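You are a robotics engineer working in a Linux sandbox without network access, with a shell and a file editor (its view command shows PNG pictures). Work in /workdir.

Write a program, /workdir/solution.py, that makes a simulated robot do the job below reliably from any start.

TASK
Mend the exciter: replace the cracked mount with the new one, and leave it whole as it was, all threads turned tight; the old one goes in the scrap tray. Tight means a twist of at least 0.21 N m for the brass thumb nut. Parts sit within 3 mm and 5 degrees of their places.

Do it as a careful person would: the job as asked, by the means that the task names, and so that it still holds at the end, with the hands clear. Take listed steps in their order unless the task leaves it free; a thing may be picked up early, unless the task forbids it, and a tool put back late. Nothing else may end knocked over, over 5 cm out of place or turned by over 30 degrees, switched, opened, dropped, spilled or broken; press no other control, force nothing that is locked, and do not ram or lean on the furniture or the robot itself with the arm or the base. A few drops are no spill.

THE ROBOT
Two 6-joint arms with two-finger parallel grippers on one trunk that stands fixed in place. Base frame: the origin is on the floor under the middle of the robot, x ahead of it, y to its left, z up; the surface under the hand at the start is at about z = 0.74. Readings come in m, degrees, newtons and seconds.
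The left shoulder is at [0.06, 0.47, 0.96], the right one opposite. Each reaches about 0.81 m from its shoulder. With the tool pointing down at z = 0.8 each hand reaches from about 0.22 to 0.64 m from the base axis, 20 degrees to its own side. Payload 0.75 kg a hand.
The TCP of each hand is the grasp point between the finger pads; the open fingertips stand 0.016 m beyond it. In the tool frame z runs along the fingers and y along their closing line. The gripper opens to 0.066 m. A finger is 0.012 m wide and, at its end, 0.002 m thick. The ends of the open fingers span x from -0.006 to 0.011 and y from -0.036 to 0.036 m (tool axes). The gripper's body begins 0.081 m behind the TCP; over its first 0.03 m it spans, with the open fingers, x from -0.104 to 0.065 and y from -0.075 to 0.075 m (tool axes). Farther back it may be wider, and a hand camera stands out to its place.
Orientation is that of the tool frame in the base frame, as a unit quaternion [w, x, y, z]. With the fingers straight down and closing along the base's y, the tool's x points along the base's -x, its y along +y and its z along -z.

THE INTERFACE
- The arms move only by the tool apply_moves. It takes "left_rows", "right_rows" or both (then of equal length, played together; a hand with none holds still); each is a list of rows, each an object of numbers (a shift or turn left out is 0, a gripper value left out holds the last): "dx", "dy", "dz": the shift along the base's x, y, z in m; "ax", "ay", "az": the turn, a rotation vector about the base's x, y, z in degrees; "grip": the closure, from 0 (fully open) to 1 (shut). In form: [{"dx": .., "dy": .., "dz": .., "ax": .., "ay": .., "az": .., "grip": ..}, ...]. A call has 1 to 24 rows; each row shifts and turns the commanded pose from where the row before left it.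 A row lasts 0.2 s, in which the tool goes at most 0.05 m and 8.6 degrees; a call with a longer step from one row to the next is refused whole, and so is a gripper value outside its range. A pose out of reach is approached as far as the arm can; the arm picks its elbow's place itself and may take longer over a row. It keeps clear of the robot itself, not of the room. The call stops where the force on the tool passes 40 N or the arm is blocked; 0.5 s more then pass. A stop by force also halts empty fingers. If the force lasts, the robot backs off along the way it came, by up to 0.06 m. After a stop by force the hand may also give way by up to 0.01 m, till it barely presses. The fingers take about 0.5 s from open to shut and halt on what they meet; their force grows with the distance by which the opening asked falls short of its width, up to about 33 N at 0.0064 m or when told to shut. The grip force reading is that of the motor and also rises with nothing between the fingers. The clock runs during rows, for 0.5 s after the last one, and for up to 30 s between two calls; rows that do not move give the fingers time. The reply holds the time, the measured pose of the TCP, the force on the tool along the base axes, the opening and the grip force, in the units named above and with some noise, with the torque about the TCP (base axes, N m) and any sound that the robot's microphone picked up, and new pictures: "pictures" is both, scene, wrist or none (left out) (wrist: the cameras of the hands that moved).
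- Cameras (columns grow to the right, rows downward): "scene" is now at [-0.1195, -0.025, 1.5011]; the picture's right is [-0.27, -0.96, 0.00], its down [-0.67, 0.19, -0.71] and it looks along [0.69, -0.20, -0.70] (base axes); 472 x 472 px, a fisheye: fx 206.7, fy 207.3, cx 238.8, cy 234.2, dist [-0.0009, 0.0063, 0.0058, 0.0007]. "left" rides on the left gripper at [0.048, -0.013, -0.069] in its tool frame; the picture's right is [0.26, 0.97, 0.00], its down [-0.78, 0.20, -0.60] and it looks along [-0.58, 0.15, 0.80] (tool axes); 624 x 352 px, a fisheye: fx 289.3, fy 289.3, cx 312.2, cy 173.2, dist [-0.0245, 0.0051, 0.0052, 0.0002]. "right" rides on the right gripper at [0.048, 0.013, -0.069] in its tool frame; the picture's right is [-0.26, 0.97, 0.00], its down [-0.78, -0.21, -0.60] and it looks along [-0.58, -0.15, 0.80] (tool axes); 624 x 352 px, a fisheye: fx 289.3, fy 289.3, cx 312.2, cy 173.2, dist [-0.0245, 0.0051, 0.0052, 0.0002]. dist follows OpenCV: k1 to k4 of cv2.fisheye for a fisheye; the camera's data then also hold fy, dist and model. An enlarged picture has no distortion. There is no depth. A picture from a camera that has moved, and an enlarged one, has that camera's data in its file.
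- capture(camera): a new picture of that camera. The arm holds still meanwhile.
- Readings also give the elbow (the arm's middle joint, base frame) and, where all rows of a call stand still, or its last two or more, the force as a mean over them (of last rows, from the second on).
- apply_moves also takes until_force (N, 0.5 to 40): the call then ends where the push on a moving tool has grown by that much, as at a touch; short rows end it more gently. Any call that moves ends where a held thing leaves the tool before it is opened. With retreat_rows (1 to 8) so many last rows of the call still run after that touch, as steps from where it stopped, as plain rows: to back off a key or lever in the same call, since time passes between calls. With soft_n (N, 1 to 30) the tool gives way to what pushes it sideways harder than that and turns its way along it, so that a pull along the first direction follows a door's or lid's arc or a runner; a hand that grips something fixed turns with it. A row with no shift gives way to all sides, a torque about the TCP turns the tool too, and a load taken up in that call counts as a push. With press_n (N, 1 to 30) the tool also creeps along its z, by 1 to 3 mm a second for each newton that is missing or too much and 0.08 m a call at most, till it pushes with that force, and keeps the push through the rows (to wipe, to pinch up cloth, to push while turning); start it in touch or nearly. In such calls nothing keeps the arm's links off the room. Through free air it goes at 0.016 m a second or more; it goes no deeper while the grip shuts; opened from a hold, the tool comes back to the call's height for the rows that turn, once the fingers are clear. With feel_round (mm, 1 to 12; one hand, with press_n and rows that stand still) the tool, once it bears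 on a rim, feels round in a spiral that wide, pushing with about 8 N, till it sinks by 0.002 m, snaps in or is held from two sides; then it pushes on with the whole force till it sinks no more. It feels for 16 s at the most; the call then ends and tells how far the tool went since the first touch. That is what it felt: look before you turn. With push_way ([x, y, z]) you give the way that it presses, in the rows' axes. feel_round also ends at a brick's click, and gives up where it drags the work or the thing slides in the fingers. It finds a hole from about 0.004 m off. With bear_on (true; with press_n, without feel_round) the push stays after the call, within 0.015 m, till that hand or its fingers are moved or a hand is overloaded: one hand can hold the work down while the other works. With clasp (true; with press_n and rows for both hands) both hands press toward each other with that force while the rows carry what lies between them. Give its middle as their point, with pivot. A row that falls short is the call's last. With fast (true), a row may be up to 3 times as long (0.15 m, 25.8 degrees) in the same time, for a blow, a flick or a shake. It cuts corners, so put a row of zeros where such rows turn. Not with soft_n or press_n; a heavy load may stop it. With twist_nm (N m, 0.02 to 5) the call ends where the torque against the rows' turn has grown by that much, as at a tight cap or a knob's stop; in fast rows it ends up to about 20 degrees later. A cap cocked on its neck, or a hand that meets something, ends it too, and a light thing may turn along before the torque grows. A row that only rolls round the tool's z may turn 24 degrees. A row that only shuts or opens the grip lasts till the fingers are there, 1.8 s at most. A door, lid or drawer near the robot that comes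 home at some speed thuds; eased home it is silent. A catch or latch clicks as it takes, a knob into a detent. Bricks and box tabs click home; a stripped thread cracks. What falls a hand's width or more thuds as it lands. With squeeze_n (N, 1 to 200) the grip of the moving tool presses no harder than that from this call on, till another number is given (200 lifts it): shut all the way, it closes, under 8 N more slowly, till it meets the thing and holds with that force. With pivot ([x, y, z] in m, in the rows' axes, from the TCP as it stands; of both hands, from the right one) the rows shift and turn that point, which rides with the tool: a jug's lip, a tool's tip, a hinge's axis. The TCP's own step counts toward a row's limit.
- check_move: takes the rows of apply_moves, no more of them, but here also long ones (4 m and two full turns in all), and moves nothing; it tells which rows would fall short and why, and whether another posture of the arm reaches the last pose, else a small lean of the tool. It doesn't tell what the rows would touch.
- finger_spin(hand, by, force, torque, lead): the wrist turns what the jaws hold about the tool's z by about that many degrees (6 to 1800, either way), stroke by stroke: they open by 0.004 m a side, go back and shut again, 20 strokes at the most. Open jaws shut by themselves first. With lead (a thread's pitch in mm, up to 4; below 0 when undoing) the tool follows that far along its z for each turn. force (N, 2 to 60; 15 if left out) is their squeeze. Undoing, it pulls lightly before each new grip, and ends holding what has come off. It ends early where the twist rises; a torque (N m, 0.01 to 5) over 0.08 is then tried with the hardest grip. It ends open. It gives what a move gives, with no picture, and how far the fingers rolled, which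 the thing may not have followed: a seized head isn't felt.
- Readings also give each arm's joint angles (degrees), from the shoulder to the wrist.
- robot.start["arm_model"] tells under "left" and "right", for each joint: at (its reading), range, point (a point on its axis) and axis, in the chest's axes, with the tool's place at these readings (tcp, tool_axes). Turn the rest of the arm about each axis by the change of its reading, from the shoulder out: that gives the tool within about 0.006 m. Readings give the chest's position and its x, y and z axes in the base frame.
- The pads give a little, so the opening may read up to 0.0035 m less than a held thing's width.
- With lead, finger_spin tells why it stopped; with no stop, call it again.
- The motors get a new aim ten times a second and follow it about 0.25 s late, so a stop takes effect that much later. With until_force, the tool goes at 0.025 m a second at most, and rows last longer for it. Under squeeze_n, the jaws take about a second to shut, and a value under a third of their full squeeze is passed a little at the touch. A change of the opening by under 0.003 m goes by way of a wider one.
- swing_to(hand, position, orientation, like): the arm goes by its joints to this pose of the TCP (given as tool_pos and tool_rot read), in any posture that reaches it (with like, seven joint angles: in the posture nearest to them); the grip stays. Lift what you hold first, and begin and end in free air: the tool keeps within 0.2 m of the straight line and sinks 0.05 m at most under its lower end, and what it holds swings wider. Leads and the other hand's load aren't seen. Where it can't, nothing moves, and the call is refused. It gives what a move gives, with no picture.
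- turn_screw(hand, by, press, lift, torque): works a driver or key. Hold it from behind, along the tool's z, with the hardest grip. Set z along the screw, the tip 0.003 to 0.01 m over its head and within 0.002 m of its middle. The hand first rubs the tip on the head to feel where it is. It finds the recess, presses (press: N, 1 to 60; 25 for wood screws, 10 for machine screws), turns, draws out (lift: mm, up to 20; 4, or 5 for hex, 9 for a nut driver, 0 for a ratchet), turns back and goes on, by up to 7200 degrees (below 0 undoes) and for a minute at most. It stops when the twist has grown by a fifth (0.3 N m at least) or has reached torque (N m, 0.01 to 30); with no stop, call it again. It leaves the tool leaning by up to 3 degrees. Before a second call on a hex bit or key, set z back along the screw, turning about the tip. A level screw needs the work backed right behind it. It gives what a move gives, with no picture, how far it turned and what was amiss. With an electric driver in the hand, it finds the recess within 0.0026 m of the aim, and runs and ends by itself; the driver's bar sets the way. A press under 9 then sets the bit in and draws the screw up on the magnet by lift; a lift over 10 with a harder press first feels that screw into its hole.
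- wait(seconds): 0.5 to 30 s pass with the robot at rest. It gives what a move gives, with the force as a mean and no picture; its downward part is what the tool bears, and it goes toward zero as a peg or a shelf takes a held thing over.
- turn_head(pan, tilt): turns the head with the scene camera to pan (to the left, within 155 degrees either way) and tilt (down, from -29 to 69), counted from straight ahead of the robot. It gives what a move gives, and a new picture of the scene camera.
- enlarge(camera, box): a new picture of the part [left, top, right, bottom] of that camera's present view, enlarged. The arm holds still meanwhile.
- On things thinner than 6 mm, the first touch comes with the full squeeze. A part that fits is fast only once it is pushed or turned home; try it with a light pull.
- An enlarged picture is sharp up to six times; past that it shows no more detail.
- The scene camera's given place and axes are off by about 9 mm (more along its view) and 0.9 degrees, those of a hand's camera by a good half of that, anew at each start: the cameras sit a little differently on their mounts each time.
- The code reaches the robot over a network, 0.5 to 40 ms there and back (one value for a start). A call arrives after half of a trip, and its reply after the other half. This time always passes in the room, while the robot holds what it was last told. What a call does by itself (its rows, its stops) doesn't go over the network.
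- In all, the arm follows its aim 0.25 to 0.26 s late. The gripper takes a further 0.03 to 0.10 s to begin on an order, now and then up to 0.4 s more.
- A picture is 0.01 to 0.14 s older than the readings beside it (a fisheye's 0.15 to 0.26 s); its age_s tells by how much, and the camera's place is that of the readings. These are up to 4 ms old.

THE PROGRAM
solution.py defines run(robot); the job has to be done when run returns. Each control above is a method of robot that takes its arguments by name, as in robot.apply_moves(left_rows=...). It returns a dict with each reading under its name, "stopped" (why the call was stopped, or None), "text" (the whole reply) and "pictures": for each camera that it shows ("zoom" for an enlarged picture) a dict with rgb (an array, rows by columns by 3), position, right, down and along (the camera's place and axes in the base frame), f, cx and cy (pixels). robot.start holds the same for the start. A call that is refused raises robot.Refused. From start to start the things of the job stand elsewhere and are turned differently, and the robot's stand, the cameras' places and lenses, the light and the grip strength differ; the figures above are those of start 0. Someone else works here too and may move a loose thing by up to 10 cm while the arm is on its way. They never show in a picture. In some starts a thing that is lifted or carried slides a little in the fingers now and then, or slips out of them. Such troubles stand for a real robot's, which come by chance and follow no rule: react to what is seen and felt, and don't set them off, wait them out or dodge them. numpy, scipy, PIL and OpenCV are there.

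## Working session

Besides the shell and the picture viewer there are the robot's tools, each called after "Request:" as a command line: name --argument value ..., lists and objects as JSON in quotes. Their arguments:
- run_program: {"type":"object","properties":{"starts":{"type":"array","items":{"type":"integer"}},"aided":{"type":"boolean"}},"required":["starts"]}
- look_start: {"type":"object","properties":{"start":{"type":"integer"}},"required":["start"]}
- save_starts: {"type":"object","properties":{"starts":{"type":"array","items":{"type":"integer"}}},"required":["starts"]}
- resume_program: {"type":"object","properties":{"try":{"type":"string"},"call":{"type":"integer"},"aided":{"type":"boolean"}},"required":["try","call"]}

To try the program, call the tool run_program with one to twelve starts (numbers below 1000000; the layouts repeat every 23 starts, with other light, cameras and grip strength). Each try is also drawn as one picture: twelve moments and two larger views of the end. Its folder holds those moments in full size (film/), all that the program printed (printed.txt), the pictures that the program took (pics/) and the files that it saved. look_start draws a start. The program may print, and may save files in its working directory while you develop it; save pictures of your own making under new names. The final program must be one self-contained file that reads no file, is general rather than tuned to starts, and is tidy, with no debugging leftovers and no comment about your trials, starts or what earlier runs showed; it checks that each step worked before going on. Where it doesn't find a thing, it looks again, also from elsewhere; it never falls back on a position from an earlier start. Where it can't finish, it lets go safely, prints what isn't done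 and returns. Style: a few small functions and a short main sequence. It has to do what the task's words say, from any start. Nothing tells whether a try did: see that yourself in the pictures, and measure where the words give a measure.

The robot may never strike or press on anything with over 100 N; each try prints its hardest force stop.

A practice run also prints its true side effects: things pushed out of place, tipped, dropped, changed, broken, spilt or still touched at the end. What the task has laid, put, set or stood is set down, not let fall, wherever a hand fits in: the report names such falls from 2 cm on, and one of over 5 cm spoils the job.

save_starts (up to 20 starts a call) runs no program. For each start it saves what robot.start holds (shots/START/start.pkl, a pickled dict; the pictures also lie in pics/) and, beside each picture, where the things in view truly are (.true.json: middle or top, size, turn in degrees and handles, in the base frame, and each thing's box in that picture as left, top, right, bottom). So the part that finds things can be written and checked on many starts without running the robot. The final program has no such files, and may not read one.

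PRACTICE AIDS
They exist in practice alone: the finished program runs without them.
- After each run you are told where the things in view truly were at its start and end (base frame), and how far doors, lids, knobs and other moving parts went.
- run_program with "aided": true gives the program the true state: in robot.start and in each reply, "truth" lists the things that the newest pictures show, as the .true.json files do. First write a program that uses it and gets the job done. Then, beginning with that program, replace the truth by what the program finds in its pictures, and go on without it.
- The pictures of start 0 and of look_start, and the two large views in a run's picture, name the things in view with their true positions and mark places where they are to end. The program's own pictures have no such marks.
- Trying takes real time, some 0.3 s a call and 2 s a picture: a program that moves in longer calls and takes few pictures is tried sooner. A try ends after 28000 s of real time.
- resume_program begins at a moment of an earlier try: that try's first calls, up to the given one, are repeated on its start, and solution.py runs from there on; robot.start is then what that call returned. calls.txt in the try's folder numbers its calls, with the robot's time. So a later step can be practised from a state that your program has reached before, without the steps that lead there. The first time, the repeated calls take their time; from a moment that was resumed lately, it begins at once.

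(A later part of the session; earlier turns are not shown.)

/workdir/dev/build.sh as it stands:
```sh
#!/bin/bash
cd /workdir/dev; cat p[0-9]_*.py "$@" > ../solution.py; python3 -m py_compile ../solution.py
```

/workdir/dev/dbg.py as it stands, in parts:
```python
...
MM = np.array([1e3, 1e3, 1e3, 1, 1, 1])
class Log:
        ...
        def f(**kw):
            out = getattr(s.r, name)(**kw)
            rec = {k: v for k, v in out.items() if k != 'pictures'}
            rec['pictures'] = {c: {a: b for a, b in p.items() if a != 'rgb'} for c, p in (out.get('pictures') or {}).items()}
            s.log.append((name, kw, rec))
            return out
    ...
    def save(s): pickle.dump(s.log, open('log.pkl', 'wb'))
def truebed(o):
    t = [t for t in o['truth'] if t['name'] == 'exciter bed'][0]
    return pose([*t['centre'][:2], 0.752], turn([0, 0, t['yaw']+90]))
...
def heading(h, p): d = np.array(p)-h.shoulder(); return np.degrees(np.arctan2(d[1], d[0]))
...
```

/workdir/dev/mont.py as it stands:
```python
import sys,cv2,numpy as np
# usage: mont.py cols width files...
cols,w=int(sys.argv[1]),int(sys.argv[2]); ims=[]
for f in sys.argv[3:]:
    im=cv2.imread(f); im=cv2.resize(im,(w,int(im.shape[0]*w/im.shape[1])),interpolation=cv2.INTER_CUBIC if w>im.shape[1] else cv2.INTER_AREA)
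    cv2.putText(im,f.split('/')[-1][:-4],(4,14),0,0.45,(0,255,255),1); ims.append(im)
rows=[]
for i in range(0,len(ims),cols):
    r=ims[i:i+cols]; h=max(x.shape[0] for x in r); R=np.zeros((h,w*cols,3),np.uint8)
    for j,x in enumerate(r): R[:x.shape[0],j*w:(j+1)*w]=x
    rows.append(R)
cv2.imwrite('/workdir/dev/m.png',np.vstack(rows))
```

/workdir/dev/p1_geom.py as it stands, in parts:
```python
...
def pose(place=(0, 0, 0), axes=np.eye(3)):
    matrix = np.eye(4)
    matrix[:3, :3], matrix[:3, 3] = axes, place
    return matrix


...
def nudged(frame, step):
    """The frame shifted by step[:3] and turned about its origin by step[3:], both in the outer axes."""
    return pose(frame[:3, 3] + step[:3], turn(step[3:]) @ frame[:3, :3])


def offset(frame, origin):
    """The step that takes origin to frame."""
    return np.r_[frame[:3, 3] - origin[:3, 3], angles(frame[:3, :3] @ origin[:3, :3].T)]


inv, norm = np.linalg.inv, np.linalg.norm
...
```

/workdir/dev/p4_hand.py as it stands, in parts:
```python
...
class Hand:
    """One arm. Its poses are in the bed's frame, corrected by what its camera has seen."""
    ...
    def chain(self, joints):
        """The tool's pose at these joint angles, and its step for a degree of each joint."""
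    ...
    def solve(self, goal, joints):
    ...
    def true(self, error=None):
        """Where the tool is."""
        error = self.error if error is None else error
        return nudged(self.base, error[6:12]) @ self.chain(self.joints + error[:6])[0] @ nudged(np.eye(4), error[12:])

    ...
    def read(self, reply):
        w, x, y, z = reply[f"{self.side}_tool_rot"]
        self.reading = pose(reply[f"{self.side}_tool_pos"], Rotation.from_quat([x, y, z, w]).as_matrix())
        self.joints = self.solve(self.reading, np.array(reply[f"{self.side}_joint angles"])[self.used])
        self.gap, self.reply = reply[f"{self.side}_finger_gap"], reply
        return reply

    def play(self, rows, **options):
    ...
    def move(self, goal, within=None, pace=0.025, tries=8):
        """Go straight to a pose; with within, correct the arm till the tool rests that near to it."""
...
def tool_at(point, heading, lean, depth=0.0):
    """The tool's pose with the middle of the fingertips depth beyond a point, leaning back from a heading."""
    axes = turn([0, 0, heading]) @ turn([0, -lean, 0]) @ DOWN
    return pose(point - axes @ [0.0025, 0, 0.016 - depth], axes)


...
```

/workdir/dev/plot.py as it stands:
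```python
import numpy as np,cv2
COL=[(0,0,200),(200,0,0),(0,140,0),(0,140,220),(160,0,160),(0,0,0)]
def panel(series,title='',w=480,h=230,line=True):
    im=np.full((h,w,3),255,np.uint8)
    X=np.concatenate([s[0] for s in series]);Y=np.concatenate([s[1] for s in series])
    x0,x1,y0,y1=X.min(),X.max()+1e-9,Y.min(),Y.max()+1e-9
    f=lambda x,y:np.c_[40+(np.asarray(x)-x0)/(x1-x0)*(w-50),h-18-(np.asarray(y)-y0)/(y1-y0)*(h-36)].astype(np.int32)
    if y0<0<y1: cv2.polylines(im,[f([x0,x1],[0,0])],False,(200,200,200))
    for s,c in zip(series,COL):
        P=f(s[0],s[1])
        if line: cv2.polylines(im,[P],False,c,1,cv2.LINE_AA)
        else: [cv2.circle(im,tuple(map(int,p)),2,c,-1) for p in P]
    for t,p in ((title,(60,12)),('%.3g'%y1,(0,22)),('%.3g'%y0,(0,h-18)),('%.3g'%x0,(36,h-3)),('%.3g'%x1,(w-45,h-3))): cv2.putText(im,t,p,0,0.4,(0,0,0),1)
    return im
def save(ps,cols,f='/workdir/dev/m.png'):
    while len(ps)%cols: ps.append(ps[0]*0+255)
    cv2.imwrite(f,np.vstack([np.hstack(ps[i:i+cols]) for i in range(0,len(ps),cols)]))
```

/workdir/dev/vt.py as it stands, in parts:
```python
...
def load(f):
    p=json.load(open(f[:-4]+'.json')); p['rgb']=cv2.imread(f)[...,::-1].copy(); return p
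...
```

```bash
cd /workdir/runs/008_start0; python3 -c "
import pickle,numpy as np
np.set_printoptions(precision=2,suppress=True,linewidth=200)
T=np.load('trace.npy')
for t in T[8:48]: print(int(t[0]),t[1:4],t[7:13],t[13:19],t[19:].astype(int))
L=pickle.load(open('log.pkl','rb'))
for n,k,o in L:
    if n=='finger_spin': print({a:b for a,b in o.items() if not a.startswith(('left','chest','text'))});print([l for l in o['text'].split('\n') if 'allow' in l])
"; python3 /workdir/dev/mont.py 2 640 a0.png a2.png
```

```text
0 [2.9  4.74 7.76] [ 0.16  0.05 -1.63  0.24  0.75 -0.37] [ 0.29 -0.57  0.28 -1.26 -0.45  0.97] [-1  1 -1  1  1 -1]
1 [3.9  1.33 5.49] [-0.18  0.06 -1.2   0.16  0.46 -0.35] [ 0.4  -0.53 -0.42 -1.1   0.08  0.71] [ 1  1 -1  1  1 -1]
2 [1.08 0.67 1.03] [-0.04 -0.2   0.15  0.1  -0.49 -0.26] [ 0.28 -0.49 -1.12 -0.98  0.4   0.47] [-1  1 -1  1  1 -1]
3 [-2.49  1.26 -1.03] [ 0.33  0.21 -0.19 -0.2   0.56  0.22] [ 0.25 -0.62 -1.01 -0.92  0.06  0.29] [-1 -1  1  1 -1 -1]
4 [ 1.43 -0.66  3.78] [-0.29 -0.33 -0.15  0.38  0.1  -0.07] [ 0.48 -0.48 -1.14 -1.06  0.45  0.44] [ 1  1 -1 -1  1  1]
5 [-0.   -1.25 -1.56] [-0.05  0.11  0.1  -0.17  0.03  0.16] [ 0.28 -0.7  -1.24 -0.79  0.52  0.39] [-1 -1 -1  1  1 -1]
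6 [-0.13  0.86  1.58] [-0.07 -0.21  0.08  0.42 -0.13 -0.35] [ 0.25 -0.63 -1.18 -0.9   0.53  0.51] [-1  1  1 -1  1  1]
7 [-0.1  -1.46 -3.13] [-0.05  0.37 -0.06 -0.21  0.2  -0.29] [ 0.2  -0.78 -1.12 -0.61  0.44  0.26] [-1 -1  1  1 -1 -1]
0 [-0.62 -0.53  1.19] [ 0.05 -0.26  0.25 -0.15  0.01  0.46] [ 0.17 -0.52 -1.16 -0.76  0.58  0.06] [-1  1  1  1 -1 -1]
1 [-0.64  0.47 -3.32] [ 0.05  0.48 -0.22  0.09  0.15  0.38] [ 0.2  -0.7  -0.99 -0.87  0.59  0.38] [ 1 -1  1 -1 -1  1]
2 [2.14 1.92 1.41] [ 0.07  0.08 -0.44 -0.08 -0.23 -0.38] [ 0.23 -0.37 -1.14 -0.8   0.69  0.64] [ 1  1 -1  1  1  1]
3 [0.48 0.89 1.05] [-0.1  -0.06 -0.09  0.4  -0.09  0.04] [ 0.28 -0.31 -1.45 -0.85  0.53  0.38] [ 1  1 -1 -1 -1 -1]
4 [-2.15 -0.87 -2.6 ] [ 0.18  0.18  0.19 -0.34  0.28  0.06] [ 0.21 -0.35 -1.51 -0.57  0.47  0.4 ] [-1 -1 -1  1 -1  1]
5 [2.59 0.79 2.17] [-0.18  0.17 -0.75  0.24  0.26 -0.08] [ 0.34 -0.23 -1.38 -0.81  0.67  0.44] [ 1  1  1 -1  1  1]
6 [1.56 0.34 0.67] [ 0.04 -0.14  0.13 -0.31 -0.53  0.26] [ 0.21 -0.11 -1.91 -0.64  0.85  0.38] [-1  1 -1  1  1 -1]
7 [-0.54 -2.05 -1.79] [-0.14  0.12  0.14 -0.02  0.21  0.  ] [ 0.24 -0.21 -1.82 -0.86  0.48  0.57] [ 1 -1  1 -1 -1  1]
0 [1.01 0.65 2.27] [ 0.11  0.03 -0.51 -0.3   0.38  0.1 ] [ 0.14 -0.13 -1.72 -0.87  0.62  0.57] [ 1  1 -1  1 -1 -1]
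1 [-0.2   2.16  1.1 ] [ 0.06 -0.05 -0.13  0.41 -0.09 -0.2 ] [ 0.22 -0.11 -2.08 -1.08  0.89  0.64] [ 1  1 -1 -1  1  1]
2 [-1.21 -1.89 -5.06] [-0.04  0.52  0.06 -0.15  0.25  0.11] [ 0.26 -0.14 -2.17 -0.8   0.82  0.5 ] [ 1 -1 -1  1 -1 -1]
3 [-0.77  4.19  2.58] [ 0.32 -0.35  0.13  0.28 -0.5  -0.17] [ 0.23  0.22 -2.13 -0.9   0.99  0.57] [-1  1  1 -1  1  1]
4 [ 2.7  -3.2  -0.46] [-0.38 -0.06  0.2  -0.2  -0.37  0.14] [ 0.45 -0.03 -2.03 -0.7   0.64  0.46] [ 1 -1  1  1 -1 -1]
5 [-2.03  0.64 -2.67] [ 0.15  0.12  0.32  0.08 -0.14 -0.28] [ 0.19 -0.07 -1.9  -0.84  0.38  0.56] [-1 -1  1 -1 -1  1]
6 [ 0.66 -2.25  3.24] [-0.17 -0.49  0.25 -0.18  0.11  0.27] [ 0.29  0.01 -1.67 -0.79  0.28  0.36] [ 1  1  1  1 -1 -1]
7 [-0.63  1.79 -0.04] [ 0.03 -0.29  0.53  0.48 -0.76 -0.43] [ 0.17 -0.33 -1.5  -0.91  0.36  0.55] [-1 -1  1 -1  1  1]
0 [-2.92 -3.81 -3.49] [-0.1   0.08  0.55 -0.16  0.49 -0.08] [ 0.19 -0.53 -1.12 -0.58 -0.17  0.24] [ 1 -1  1 -1  1  1]
1 [2.12 1.8  2.21] [ 0.03  0.16 -0.74  0.    0.19  0.35] [ 0.12 -0.47 -0.74 -0.69  0.17  0.19] [-1  1  1 -1  1 -1]
2 [1.91 1.3  1.71] [-0.01  0.11 -0.54  0.01  0.06 -0.06] [ 0.14 -0.36 -1.26 -0.69  0.3   0.43] [ 1  1 -1 -1  1  1]
3 [ 0.52 -0.13  0.46] [-0.04  0.04 -0.17 -0.    0.12  0.05] [ 0.13 -0.28 -1.64 -0.68  0.35  0.39] [ 1  1 -1 -1  1 -1]
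4 [-1.58  0.88 -0.38] [ 0.14 -0.26  0.56  0.09 -0.45 -0.19] [ 0.11 -0.26 -1.75 -0.69  0.43  0.43] [-1  1 -1 -1  1  1]
5 [-1.75 -2.07 -3.12] [ 0.16  0.21  0.24 -0.65  0.3   0.22] [ 0.21 -0.44 -1.36 -0.62  0.12  0.3 ] [ 1 -1  1  1 -1 -1]
6 [0.79 1.69 1.96] [ 0.   -0.03 -0.34  0.27  0.05  0.01] [ 0.32 -0.3  -1.19 -1.08  0.33  0.45] [ 1  1  1 -1  1  1]
7 [ 1.26  0.09 -0.69] [ 0.03  0.24 -0.31 -0.26  0.01 -0.06] [ 0.32 -0.31 -1.43 -0.89  0.36  0.46] [ 1 -1 -1  1  1  1]
0 [0.18 2.03 1.75] [ 0.05  0.08 -0.5   0.34  0.3  -0.1 ] [ 0.34 -0.15 -1.65 -1.07  0.37  0.42] [-1  1 -1  1  1  1]
1 [ 0.31 -3.25  0.69] [-0.22 -0.38  0.57 -0.23 -0.15  0.27] [ 0.37 -0.09 -2.   -0.84  0.58  0.34] [ 1  1 -1  1  1 -1]
2 [-4.19  0.4  -4.37] [ 0.18  0.04  0.8   0.32 -0.23 -0.13] [ 0.21 -0.36 -1.6  -1.    0.47  0.53] [-1 -1  1 -1 -1  1]
3 [-0.24 -1.27 -0.18] [ 0.02 -0.06  0.15 -0.32  0.08  0.19] [ 0.34 -0.33 -1.04 -0.78  0.31  0.44] [ 1  1  1  1 -1 -1]
4 [-0.18 -0.1  -3.76] [-0.11 -0.06  0.86  0.3  -1.13 -0.19] [ 0.35 -0.37 -0.94 -1.    0.37  0.57] [ 1 -1  1 -1  1  1]
5 [-2.46 -0.7  -2.42] [0.07 0.05 0.39 0.04 0.11 0.12] [ 0.28 -0.41 -0.34 -0.79 -0.33  0.44] [-1 -1  1  1 -1 -1]
6 [2.69 0.97 6.45] [-0.09 -0.41 -0.53  0.02  0.2   0.02] [ 0.33 -0.38 -0.06 -0.76 -0.26  0.52] [1 1 1 1 1 1]
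7 [-0.35 -0.96  1.48] [ 0.03 -0.34  0.33 -0.27 -0.06 -0.18] [ 0.27 -0.67 -0.44 -0.75 -0.12  0.54] [-1 -1 -1  1  1  1]
{'stopped': 'the arm has no room for the strokes', 'clock': 182.1, 'right_tool_pos': [0.4907, -0.1615, 0.8351], 'right_tool_rot': [-0.03, 0.969, 0.245, 0.004], 'right_contact_force': [0.3, -2.1, 0.3], 'right_ft_torque': [0.28, 0.03, -0.02], 'right_finger_gap': 0.0295, 'right_gripper_force': 12.4, 'right_joint angles': [34.4, 41.8, 0.0, 69.5, 3.3, 67.0, -175.3], 'right_elbow': [0.2602, -0.3334, 1.1442], 'head pan, tilt': [-16.0, 44.4], 'fingers rolled': -153.0, 'strokes': 5, 'truth': [{'name': 'exciter bed', 'centre': [0.495, -0.085, 0.791], 'size': [0.23, 0.1, 0.079], 'yaw': -90.0, 'tilt': 0, 'foot_top_z': [0.752, 0.831]}, {'name': 'motor platform', 'centre': [0.495, -0.085, 0.817], 'size': [0.2, 0.052, 0.055], 'yaw': -90.0, 'tilt': 0, 'foot_top_z': [0.79, 0.845]}, {'name': 'mount', 'centre': [0.381, 0.117, 0.759], 'size': [0.04, 0.04, 0.024], 'yaw': -5.0, 'tilt': 24, 'foot_top_z': [0.739, 0.779]}, {'name': 'mount', 'centre': [0.495, -0.163, 0.778], 'size': [0.04, 0.04, 0.024], 'yaw': -90.0, 'tilt': 0, 'foot_top_z': [0.766, 0.79]}, {'name': 'top bush', 'centre': [0.495, -0.162, 0.805], 'size': [0.03, 0.03, 0.015], 'yaw': -87.0, 'tilt': 0, 'foot_top_z': [0.798, 0.813]}, {'name': 'brass thumb nut', 'centre': [0.495, -0.007, 0.82], 'size': [0.03, 0.03, 0.015], 'yaw': -90.0, 'tilt': 0, 'foot_top_z': [0.813, 0.828]}, {'name': 'brass thumb nut', 'centre': [0.495, -0.163, 0.821], 'size': [0.03, 0.03, 0.015], 'yaw': 71.0, 'tilt': 0, 'foot_top_z': [0.813, 0.828]}, {'name': 'scrap tray', 'top': [0.47, -0.33, 0.756], 'size': [0.106, 0.086], 'yaw': -90.0}, {'name': 'exciter repair board', 'centre': [0.53, -0.085, 0.746], 'size': [0.66, 0.27, 0.012], 'yaw': -90.0, 'tilt':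 0, 'foot_top_z': [0.74, 0.752]}, {'name': 'scrap tray', 'centre': [0.47, -0.33, 0.767], 'size': [0.12, 0.1, 0.03], 'yaw': -90.0, 'tilt': 0, 'foot_top_z': [0.752, 0.782]}, {'name': 'exciter leaflet', 'centre': [0.785, -0.052, 0.873], 'size': [0.42, 0.193, 0.265], 'yaw': -90.0, 'tilt': 0, 'foot_top_z': [0.74, 1.005]}], 'pictures': {}}
[]
{'stopped': None, 'clock': 248.3, 'right_tool_pos': [0.4926, -0.1607, 0.8404], 'right_tool_rot': [-0.03, 0.995, 0.094, -0.001], 'right_contact_force': [-3.1, -1.6, -0.6], 'right_mean force': [-3.15, -2.0, -1.18], 'right_ft_torque': [0.19, -0.19, -0.05], 'right_finger_gap': 0.045, 'right_gripper_force': 0.0, 'right_joint angles': [34.5, 41.9, 0.0, 68.3, 3.2, 68.2, -157.5], 'right_elbow': [0.2613, -0.333, 1.1401], 'head pan, tilt': [-16.0, 44.4], 'fingers rolled': -190.0, 'strokes': 7, 'truth': [{'name': 'exciter bed', 'centre': [0.495, -0.085, 0.791], 'size': [0.23, 0.1, 0.079], 'yaw': -90.0, 'tilt': 0, 'foot_top_z': [0.752, 0.831]}, {'name': 'motor platform', 'centre': [0.495, -0.085, 0.817], 'size': [0.2, 0.052, 0.055], 'yaw': -90.0, 'tilt': 0, 'foot_top_z': [0.79, 0.845]}, {'name': 'mount', 'centre': [0.381, 0.117, 0.759], 'size': [0.04, 0.04, 0.024], 'yaw': -5.0, 'tilt': 24, 'foot_top_z': [0.739, 0.779]}, {'name': 'top bush', 'centre': [0.495, -0.007, 0.805], 'size': [0.03, 0.03, 0.015], 'yaw': -90.0, 'tilt': 0, 'foot_top_z': [0.798, 0.813]}, {'name': 'mount', 'centre': [0.494, -0.163, 0.778], 'size': [0.04, 0.04, 0.024], 'yaw': -90.0, 'tilt': 0, 'foot_top_z': [0.766, 0.79]}, {'name': 'top bush', 'centre': [0.494, -0.163, 0.805], 'size': [0.03, 0.03, 0.015], 'yaw': -87.0, 'tilt': 0, 'foot_top_z': [0.798, 0.813]}, {'name': 'brass thumb nut', 'centre': [0.495, -0.007, 0.82], 'size': [0.03, 0.03, 0.015], 'yaw': -90.0, 'tilt': 0, 'foot_top_z':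 [0.813, 0.828]}, {'name': 'brass thumb nut', 'centre': [0.494, -0.163, 0.822], 'size': [0.03, 0.03, 0.015], 'yaw': -112.0, 'tilt': 0, 'foot_top_z': [0.814, 0.829]}, {'name': 'scrap tray', 'top': [0.47, -0.33, 0.756], 'size': [0.106, 0.086], 'yaw': -90.0}, {'name': 'exciter repair board', 'centre': [0.53, -0.085, 0.746], 'size': [0.66, 0.27, 0.012], 'yaw': -90.0, 'tilt': 0, 'foot_top_z': [0.74, 0.752]}, {'name': 'scrap tray', 'centre': [0.47, -0.33, 0.767], 'size': [0.12, 0.1, 0.03], 'yaw': -90.0, 'tilt': 0, 'foot_top_z': [0.752, 0.782]}, {'name': 'exciter leaflet', 'centre': [0.785, -0.052, 0.873], 'size': [0.42, 0.193, 0.265], 'yaw': -90.0, 'tilt': 0, 'foot_top_z': [0.74, 1.005]}], 'pictures': {}}
[]
{'stopped': 'the arm has no room for the strokes', 'clock': 273.9, 'right_tool_pos': [0.4909, -0.1608, 0.8392], 'right_tool_rot': [-0.017, 0.967, 0.254, 0.004], 'right_contact_force': [2.3, 0.2, -0.5], 'right_ft_torque': [0.21, 0.07, -0.05], 'right_finger_gap': 0.0296, 'right_gripper_force': 13.0, 'right_joint angles': [35.0, 42.0, 0.0, 68.4, 1.8, 68.4, -175.1], 'right_elbow': [0.2606, -0.3287, 1.1414], 'head pan, tilt': [-16.0, 44.4], 'fingers rolled': -3.0, 'strokes': 3, 'truth': [{'name': 'exciter bed', 'centre': [0.495, -0.085, 0.791], 'size': [0.23, 0.1, 0.079], 'yaw': -90.0, 'tilt': 0, 'foot_top_z': [0.752, 0.831]}, {'name': 'motor platform', 'centre': [0.495, -0.085, 0.817], 'size': [0.2, 0.052, 0.055], 'yaw': -90.0, 'tilt': 0, 'foot_top_z': [0.79, 0.845]}, {'name': 'mount', 'centre': [0.381, 0.117, 0.759], 'size': [0.04, 0.04, 0.024], 'yaw': -5.0, 'tilt': 24, 'foot_top_z': [0.739, 0.779]}, {'name': 'top bush', 'centre': [0.495, -0.007, 0.805], 'size': [0.03, 0.03, 0.015], 'yaw': -90.0, 'tilt': 0, 'foot_top_z': [0.798, 0.813]}, {'name': 'mount', 'centre': [0.494, -0.163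, 0.778], 'size': [0.04, 0.04, 0.024], 'yaw': -90.0, 'tilt': 0, 'foot_top_z': [0.766, 0.79]}, {'name': 'top bush', 'centre': [0.494, -0.163, 0.805], 'size': [0.03, 0.03, 0.015], 'yaw': -87.0, 'tilt': 0, 'foot_top_z': [0.798, 0.813]}, {'name': 'brass thumb nut', 'centre': [0.495, -0.007, 0.82], 'size': [0.03, 0.03, 0.015], 'yaw': -90.0, 'tilt': 0, 'foot_top_z': [0.813, 0.828]}, {'name': 'brass thumb nut', 'centre': [0.494, -0.163, 0.822], 'size': [0.03, 0.03, 0.015], 'yaw': -110.0, 'tilt': 0, 'foot_top_z': [0.814, 0.829]}, {'name': 'scrap tray', 'top': [0.47, -0.33, 0.756], 'size': [0.106, 0.086], 'yaw': -90.0}, {'name': 'exciter repair board', 'centre': [0.53, -0.085, 0.746], 'size': [0.66, 0.27, 0.012], 'yaw': -90.0, 'tilt': 0, 'foot_top_z': [0.74, 0.752]}, {'name': 'scrap tray', 'centre': [0.47, -0.33, 0.767], 'size': [0.12, 0.1, 0.03], 'yaw': -90.0, 'tilt': 0, 'foot_top_z': [0.752, 0.782]}, {'name': 'exciter leaflet', 'centre': [0.785, -0.052, 0.873], 'size': [0.42, 0.193, 0.265], 'yaw': -90.0, 'tilt': 0, 'foot_top_z': [0.74, 1.005]}], 'pictures': {}}
[]
```

View /workdir/dev/m.png

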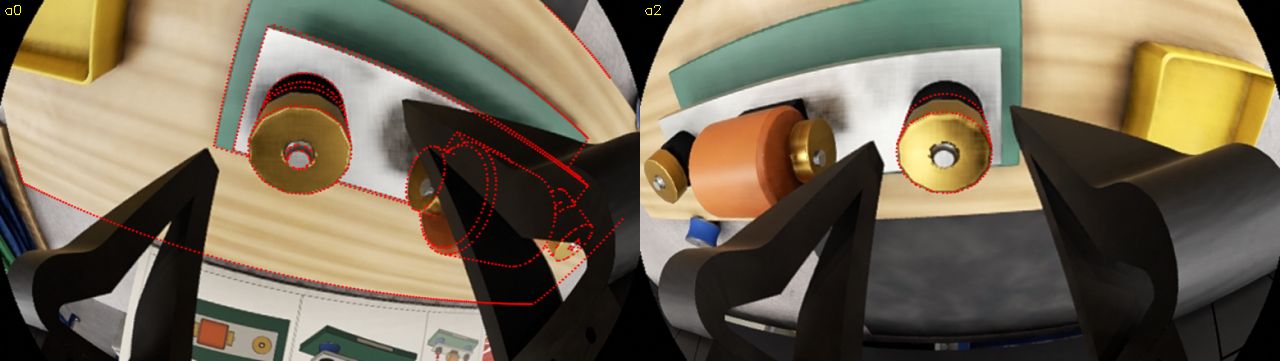

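```bash
cd /workdir/dev
cat > e5.py <<'EOF'
def run(robot):
    r = Log(robot); base = inv(truebed(robot.start)); h = Hand(r, 'right', base); L = Hand(r, 'left', base)
    try:
        L.move(tool_at([-0.15, 0.35, 0.22], -20, 0))
        c = np.array([0, -0.04, 0.14]); hd = heading(h, c)
        h.move(tool_at(c, hd, 15), 0.002)
        def cyc(tag, down, n=8, up=None, **kw):
            P = []
            tot = sum(x.get('dz', 0) for x in down)
            for i in range(n):
                h.play([{'dz': -tot/2}]*2); h.play(down, **kw); P.append(np.r_[h.reading[:3, 3]*1e3, h.joints])
            P = np.array(P)[1:]; print(tag, 'sd xyz', P[:, :3].std(0).round(2), 'sd q', P[:, 3:].std(0).round(2), 'mean', P.mean(0)[:3].round(1))
        h.play([{'dz': -0.02}])
        cyc('1 row', [{'dz': -0.05}])
        cyc('4 rows', [{'dz': -0.0125}]*4)
        cyc('10 rows', [{'dz': -0.005}]*10)
        cyc('24 rows', [{'dz': -0.05/24}]*24)
        w = 0.75**np.arange(16); w /= w.sum()
        cyc('expo', [{'dz': -0.05*x} for x in w])
        cyc('10 rows+hold', [{'dz': -0.005}]*10+[{}]*8)
        cyc('until', [{'dz': -0.005}]*10, until_force=35)
        # watch the time course after a move
        for k in range(2):
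            h.play([{'dz': 0.025}]*2); h.play([{'dz': -0.005}]*10); q0 = h.joints
            for i in range(4): h.play([{}]); print('  hold', (h.joints-q0).round(2), h.reply['right_contact_force'])
            for i in range(3): h.read(r.wait(seconds=3)); print('  wait', (h.joints-q0).round(2), h.reply['right_mean force'])
        # single joint ramps
        qc = h.solve(h.order@pose(), h.joints); h.order = h.chain(qc)[0]
        def cmd(q):
            o = h.chain(q)[0]; s = offset(o, h.order); h.order = o; h.play([dict(zip(("dx", "dy", "dz", "ax", "ay", "az"), s.tolist()))])
        rec = []
        for j in (0, 2, 4, 1):
            for x in np.r_[np.arange(0, 1.5, 0.06), np.arange(1.5, -0.6, -0.06), np.arange(-0.6, 0.01, 0.1)]:
                cmd(qc+np.eye(6)[j]*x); o = h.reply; J = h.chain(h.joints)[1].copy(); J[:3] *= 180/np.pi
                rec.append(np.r_[qc+np.eye(6)[j]*x, h.joints, J.T@np.r_[o['right_contact_force'], o['right_ft_torque']]])
        np.save('rec.npy', rec)
    finally:
        r.save()
EOF
./build.sh dbg.py e5.py
```

```text
(no output)
```

Request:
run_program --starts '[0]' --aided true

```text
start 0: the program ran to its end; ended at 451 s after 404 calls; force stops 0; side effects: none; picture: runs/009_start0/film.png
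truly, at the start (base frame, m): exciter bed middle [0.495, -0.085, 0.791], turned -90.0 degrees; motor platform middle [0.495, -0.085, 0.817], turned -90.0 degrees; mount middle [0.381, 0.117, 0.759], turned -5.0 degrees; top bush middle [0.495, -0.007, 0.805], turned -90.0 degrees; mount middle [0.495, -0.163, 0.778], turned -90.0 degrees; top bush middle [0.495, -0.163, 0.805], turned -90.0 degrees; brass thumb nut middle [0.495, -0.007, 0.82], turned -90.0 degrees; brass thumb nut middle [0.495, -0.163, 0.82], turned -90.0 degrees; cracked mount middle [0.495, -0.007, 0.778], turned -90.0 degrees; scrap tray top [0.47, -0.33, 0.756], turned -90.0 degrees; scrap tray middle [0.47, -0.33, 0.767], turned -90.0 degrees; exciter repair board middle [0.53, -0.085, 0.746], turned -90.0 degrees
truly, at the end (base frame, m): exciter bed middle [0.495, -0.085, 0.791], turned -90.0 degrees; motor platform middle [0.495, -0.085, 0.817], turned -90.0 degrees; mount middle [0.381, 0.117, 0.759], turned -5.0 degrees; top bush middle [0.495, -0.007, 0.805], turned -90.0 degrees; mount middle [0.495, -0.163, 0.778], turned -90.0 degrees; top bush middle [0.495, -0.163, 0.805], turned -90.0 degrees; brass thumb nut middle [0.495, -0.163, 0.82], turned -90.0 degrees; scrap tray top [0.47, -0.33, 0.756], turned -90.0 degrees; exciter repair board middle [0.53, -0.085, 0.746], turned -90.0 degrees; scrap tray middle [0.47, -0.33, 0.767], turned -90.0 degrees; exciter leaflet middle [0.785, -0.052, 0.873], turned -90.0 degrees
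1 row sd xyz [0.74 0.9  1.44] sd q [0.06 0.14 0.28 0.05 0.26 0.1 ] mean [ 492.7 -126.   909.2]
4 rows sd xyz [0.42 0.84 1.26] sd q [0.06 0.12 0.23 0.05 0.16 0.06] mean [ 493.8 -125.4  912. ]
10 rows sd xyz [0.79 0.4  1.63] sd q [0.05 0.09 0.27 0.06 0.18 0.08] mean [ 494.2 -125.6  910.5]
24 rows sd xyz [0.23 0.15 0.82] sd q [0.02 0.08 0.07 0.02 0.14 0.06] mean [ 494.6 -125.2  909.7]
expo sd xyz [0.31 0.28 0.83] sd q [0.02 0.03 0.19 0.05 0.2  0.04] mean [ 494.3 -125.7  907.8]
10 rows+hold sd xyz [0.48 0.63 1.14] sd q [0.07 0.1  0.22 0.06 0.16 0.07] mean [ 494.1 -125.5  908. ]
until sd xyz [0.37 0.5  0.66] sd q [0.03 0.11 0.24 0.06 0.16 0.07] mean [ 494.2 -125.3  909.4]
  hold [-0.01  0.01  0.05  0.   -0.06 -0.01] [1.7, 2.4, 3.6]
  hold [ 0.02  0.01  0.1  -0.14 -0.07  0.08] [1.2, 1.2, 4.9]
  hold [ 0.01  0.01  0.15 -0.14 -0.13  0.07] [1.3, 2.3, 4.6]
  hold [ 0.02  0.01  0.2  -0.14 -0.17  0.08] [0.5, 0.8, 3.7]
  wait [ 0.02  0.07  0.25 -0.09 -0.18  0.06] [0.21, 0.25, 3.2]
  wait [-0.05  0.15  0.21 -0.02 -0.11 -0.04] [-0.42, -0.36, 2.59]
  wait [-0.07  0.21  0.29  0.03 -0.14 -0.09] [-1.3, -0.67, 2.02]
  hold [ 0.01  0.    0.06 -0.   -0.06  0.01] [0.9, 0.6, 4.8]
  hold [-0.02 -0.06  0.17  0.01 -0.11 -0.03] [1.4, 0.6, 3.7]
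  hold [-0.05  0.01  0.09  0.06  0.01 -0.07] [-0.1, -0.4, 3.9]
  hold [-0.04  0.    0.13  0.06 -0.03 -0.06] [0.7, 0.2, 4.3]
  wait [ 0.02  0.05  0.31 -0.09 -0.21  0.06] [-0.33, -0.27, 3.37]
  wait [-0.    0.11  0.37 -0.04 -0.23  0.02] [-1.05, -1.03, 2.72]
  wait [-0.03  0.19  0.38  0.02 -0.21 -0.03] [-1.48, -1.4, 2.25]
```

```bash
cd /workdir/dev; python3 -c "
from plot import *
import glob
a=np.load(sorted(glob.glob('../runs/*/rec.npy'))[-1]);n=np.arange(len(a));ps=[]
for j in range(6):
    ps.append(panel([(n,a[:,j]),(n,a[:,6+j])],'q%d cmd/meas'%j,w=700,h=170))
    ps.append(panel([(n,a[:,12+j])],'tau',w=700,h=170))
save(ps,2)"
```

```text
(no output)
```

View /workdir/dev/m.png

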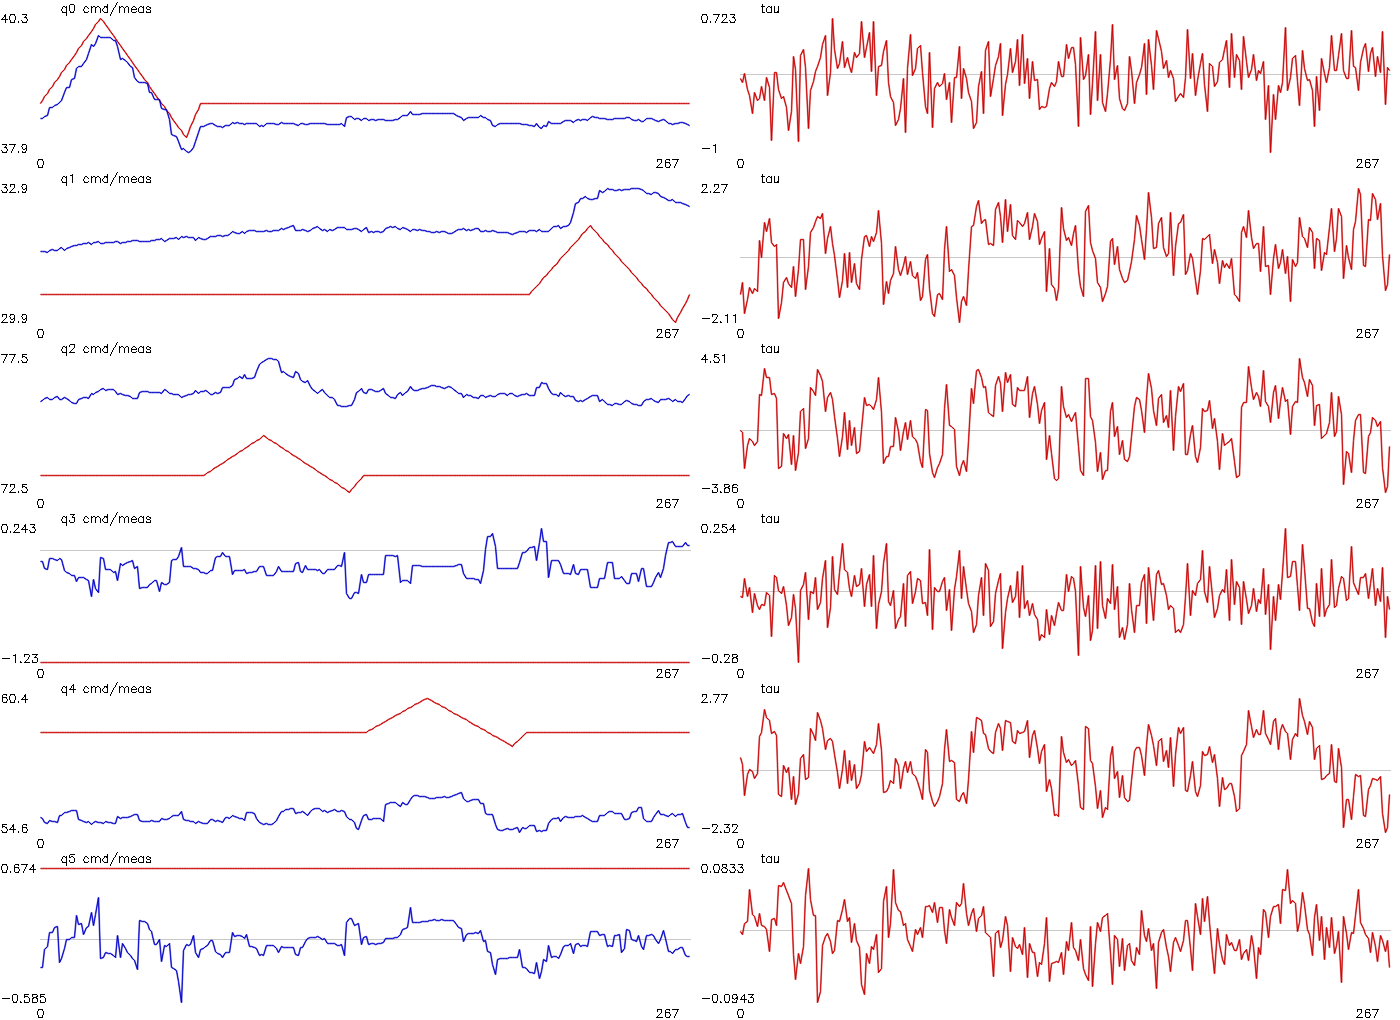

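```bash
cd /workdir/dev; cat > e6.py <<'EOF'
KEYS = ("dx", "dy", "dz", "ax", "ay", "az")
def run(robot):
    r = Log(robot); base = inv(truebed(robot.start)); h = Hand(r, 'right', base); L = Hand(r, 'left', base)
    rng = np.random.default_rng(0)
    def rows(step, n): return [dict(zip(KEYS, (np.array(step)/n).tolist()))]*n
    def send(*parts):
        R = []
        for step, n in parts:
            for _ in range(n): h.order = nudged(h.order, np.array(step)/n)
            R += rows(step, n)
        h.play(R)
    def toq(q, n): send((offset(h.chain(q)[0], h.order), n))
    try:
        L.move(tool_at([-0.15, 0.35, 0.22], -20, 0))
        def trial(tag, f, n=8):
            E = []
            for k in range(7):
                c = np.array([0, -0.04, 0.14])+rng.uniform(-1, 1, 3)*[0.01, 0.03, 0.01]; g = tool_at(c, heading(h, c), 18)
                h.bias = np.array([0.2, -0.45, -1.1, -0.8, 0.3, 0.4])
                h.move(nudged(g, np.r_[rng.uniform(-1, 1, 2)*0.01, 0.03, 0, 0, 0])); h.move(g, pace=0.006); e = []
                for i in range(n):
                    m = offset(g, h.true()); e.append(m*MM); f(m, g)
                E.append(e)
            E = np.array(E)
            print(tag, 'lat', np.sqrt((E[..., :2]**2).sum(2).mean(0)).round(1), 'z', np.sqrt((E[..., 2]**2).mean(0)).round(1), 'rot', np.sqrt((E[:, -1, 3:]**2).sum(1).mean()).round(2))
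        T = np.array([1, 1, 1, 0, 0, 0])
        trial('A1 transl', lambda m, g: send((0.7*m*T, 1)))
        trial('A6 transl', lambda m, g: send((0.7*m*T, 6)))
        trial('B6 full  ', lambda m, g: send((0.7*m, 6)))
        up = np.array([0, 0, 0.03, 0, 0, 0])
        trial('C cycle  ', lambda m, g: send((0.7*m+up, 1), (up*0, 1), (-up*0.6, 2), (-up*0.4, 10)))
        def dith(m, g):
            parts = [(0.7*m, 1)]; last = np.zeros(6)
            for k in range(12):
                a = np.array([.003*np.cos(k*2.2), .003*np.sin(k*2.2), 0, 0, 0, 0])*(1-(k+1)/12); parts.append((a-last, 1)); last = a
            send(*parts)
        trial('D dither ', dith)
    finally:
        r.save()
EOF
./build.sh dbg.py e6.py
```

```text
(no output)
```

Request:
run_program --starts '[0]' --aided true

```text
start 0: the program ran to its end; ended at 723 s after 351 calls; force stops 0; side effects: none; picture: runs/010_start0/film.png
truly, at the start (base frame, m): exciter bed middle [0.495, -0.085, 0.791], turned -90.0 degrees; motor platform middle [0.495, -0.085, 0.817], turned -90.0 degrees; mount middle [0.381, 0.117, 0.759], turned -5.0 degrees; top bush middle [0.495, -0.007, 0.805], turned -90.0 degrees; mount middle [0.495, -0.163, 0.778], turned -90.0 degrees; top bush middle [0.495, -0.163, 0.805], turned -90.0 degrees; brass thumb nut middle [0.495, -0.007, 0.82], turned -90.0 degrees; brass thumb nut middle [0.495, -0.163, 0.82], turned -90.0 degrees; cracked mount middle [0.495, -0.007, 0.778], turned -90.0 degrees; scrap tray top [0.47, -0.33, 0.756], turned -90.0 degrees; scrap tray middle [0.47, -0.33, 0.767], turned -90.0 degrees; exciter repair board middle [0.53, -0.085, 0.746], turned -90.0 degrees
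truly, at the end (base frame, m): exciter bed middle [0.495, -0.085, 0.791], turned -90.0 degrees; motor platform middle [0.495, -0.085, 0.817], turned -90.0 degrees; mount middle [0.381, 0.117, 0.759], turned -5.0 degrees; top bush middle [0.495, -0.007, 0.805], turned -90.0 degrees; mount middle [0.495, -0.163, 0.778], turned -90.0 degrees; top bush middle [0.495, -0.163, 0.805], turned -90.0 degrees; brass thumb nut middle [0.495, -0.007, 0.82], turned -90.0 degrees; brass thumb nut middle [0.495, -0.163, 0.82], turned -90.0 degrees; scrap tray top [0.47, -0.33, 0.756], turned -90.0 degrees; exciter repair board middle [0.53, -0.085, 0.746], turned -90.0 degrees; scrap tray middle [0.47, -0.33, 0.767], turned -90.0 degrees; exciter leaflet middle [0.785, -0.052, 0.873], turned -90.0 degrees
A1 transl lat [2.8 1.2 0.7 0.9 1.3 1.3 1.1 1.1] z [3.1 1.9 2.2 2.5 2.4 2.1 1.8 1.3] rot 0.58
A6 transl lat [1.9 1.  1.2 1.2 1.1 1.3 0.8 0.6] z [1.8 1.3 2.1 2.3 1.8 1.4 0.8 1.5] rot 0.68
B6 full   lat [2.2 1.8 1.7 1.1 1.4 1.3 0.8 0.9] z [5.1 3.4 2.5 2.7 2.9 3.  3.1 3.6] rot 0.36
C cycle   lat [2.7 1.9 1.2 1.  1.1 0.6 0.7 0.7] z [2.8 5.9 5.9 4.  3.6 1.8 1.9 2.1] rot 0.23
D dither  lat [4.3 1.9 1.1 1.  0.9 0.7 0.7 0.7] z [2.8 7.2 6.5 5.9 5.  3.5 2.8 2. ] rot 0.32
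```

```bash
cd /workdir; ls; ls dev runs
```

```text
__pycache__
dev
pics
runs
shots
solution.py
start0
dev:
base.py
build.sh
dbg.py
e1.py
e2.py
e3.py
e4.py
e5.py
e6.py
loc.pkl
m.png
m2.png
mont.py
p1_geom.py
p2_view.py
p3_parts.py
p4_hand.py
plot.py
t1.py
t2.out
t2.py
t3.out
t3.py
t4.py
vt.py

runs:
002_start1
003_start0
005_start0
006_start0
006_start7
007_start0
007_start11
007_start13
007_start3
008_start0
009_start0
010_start0
```

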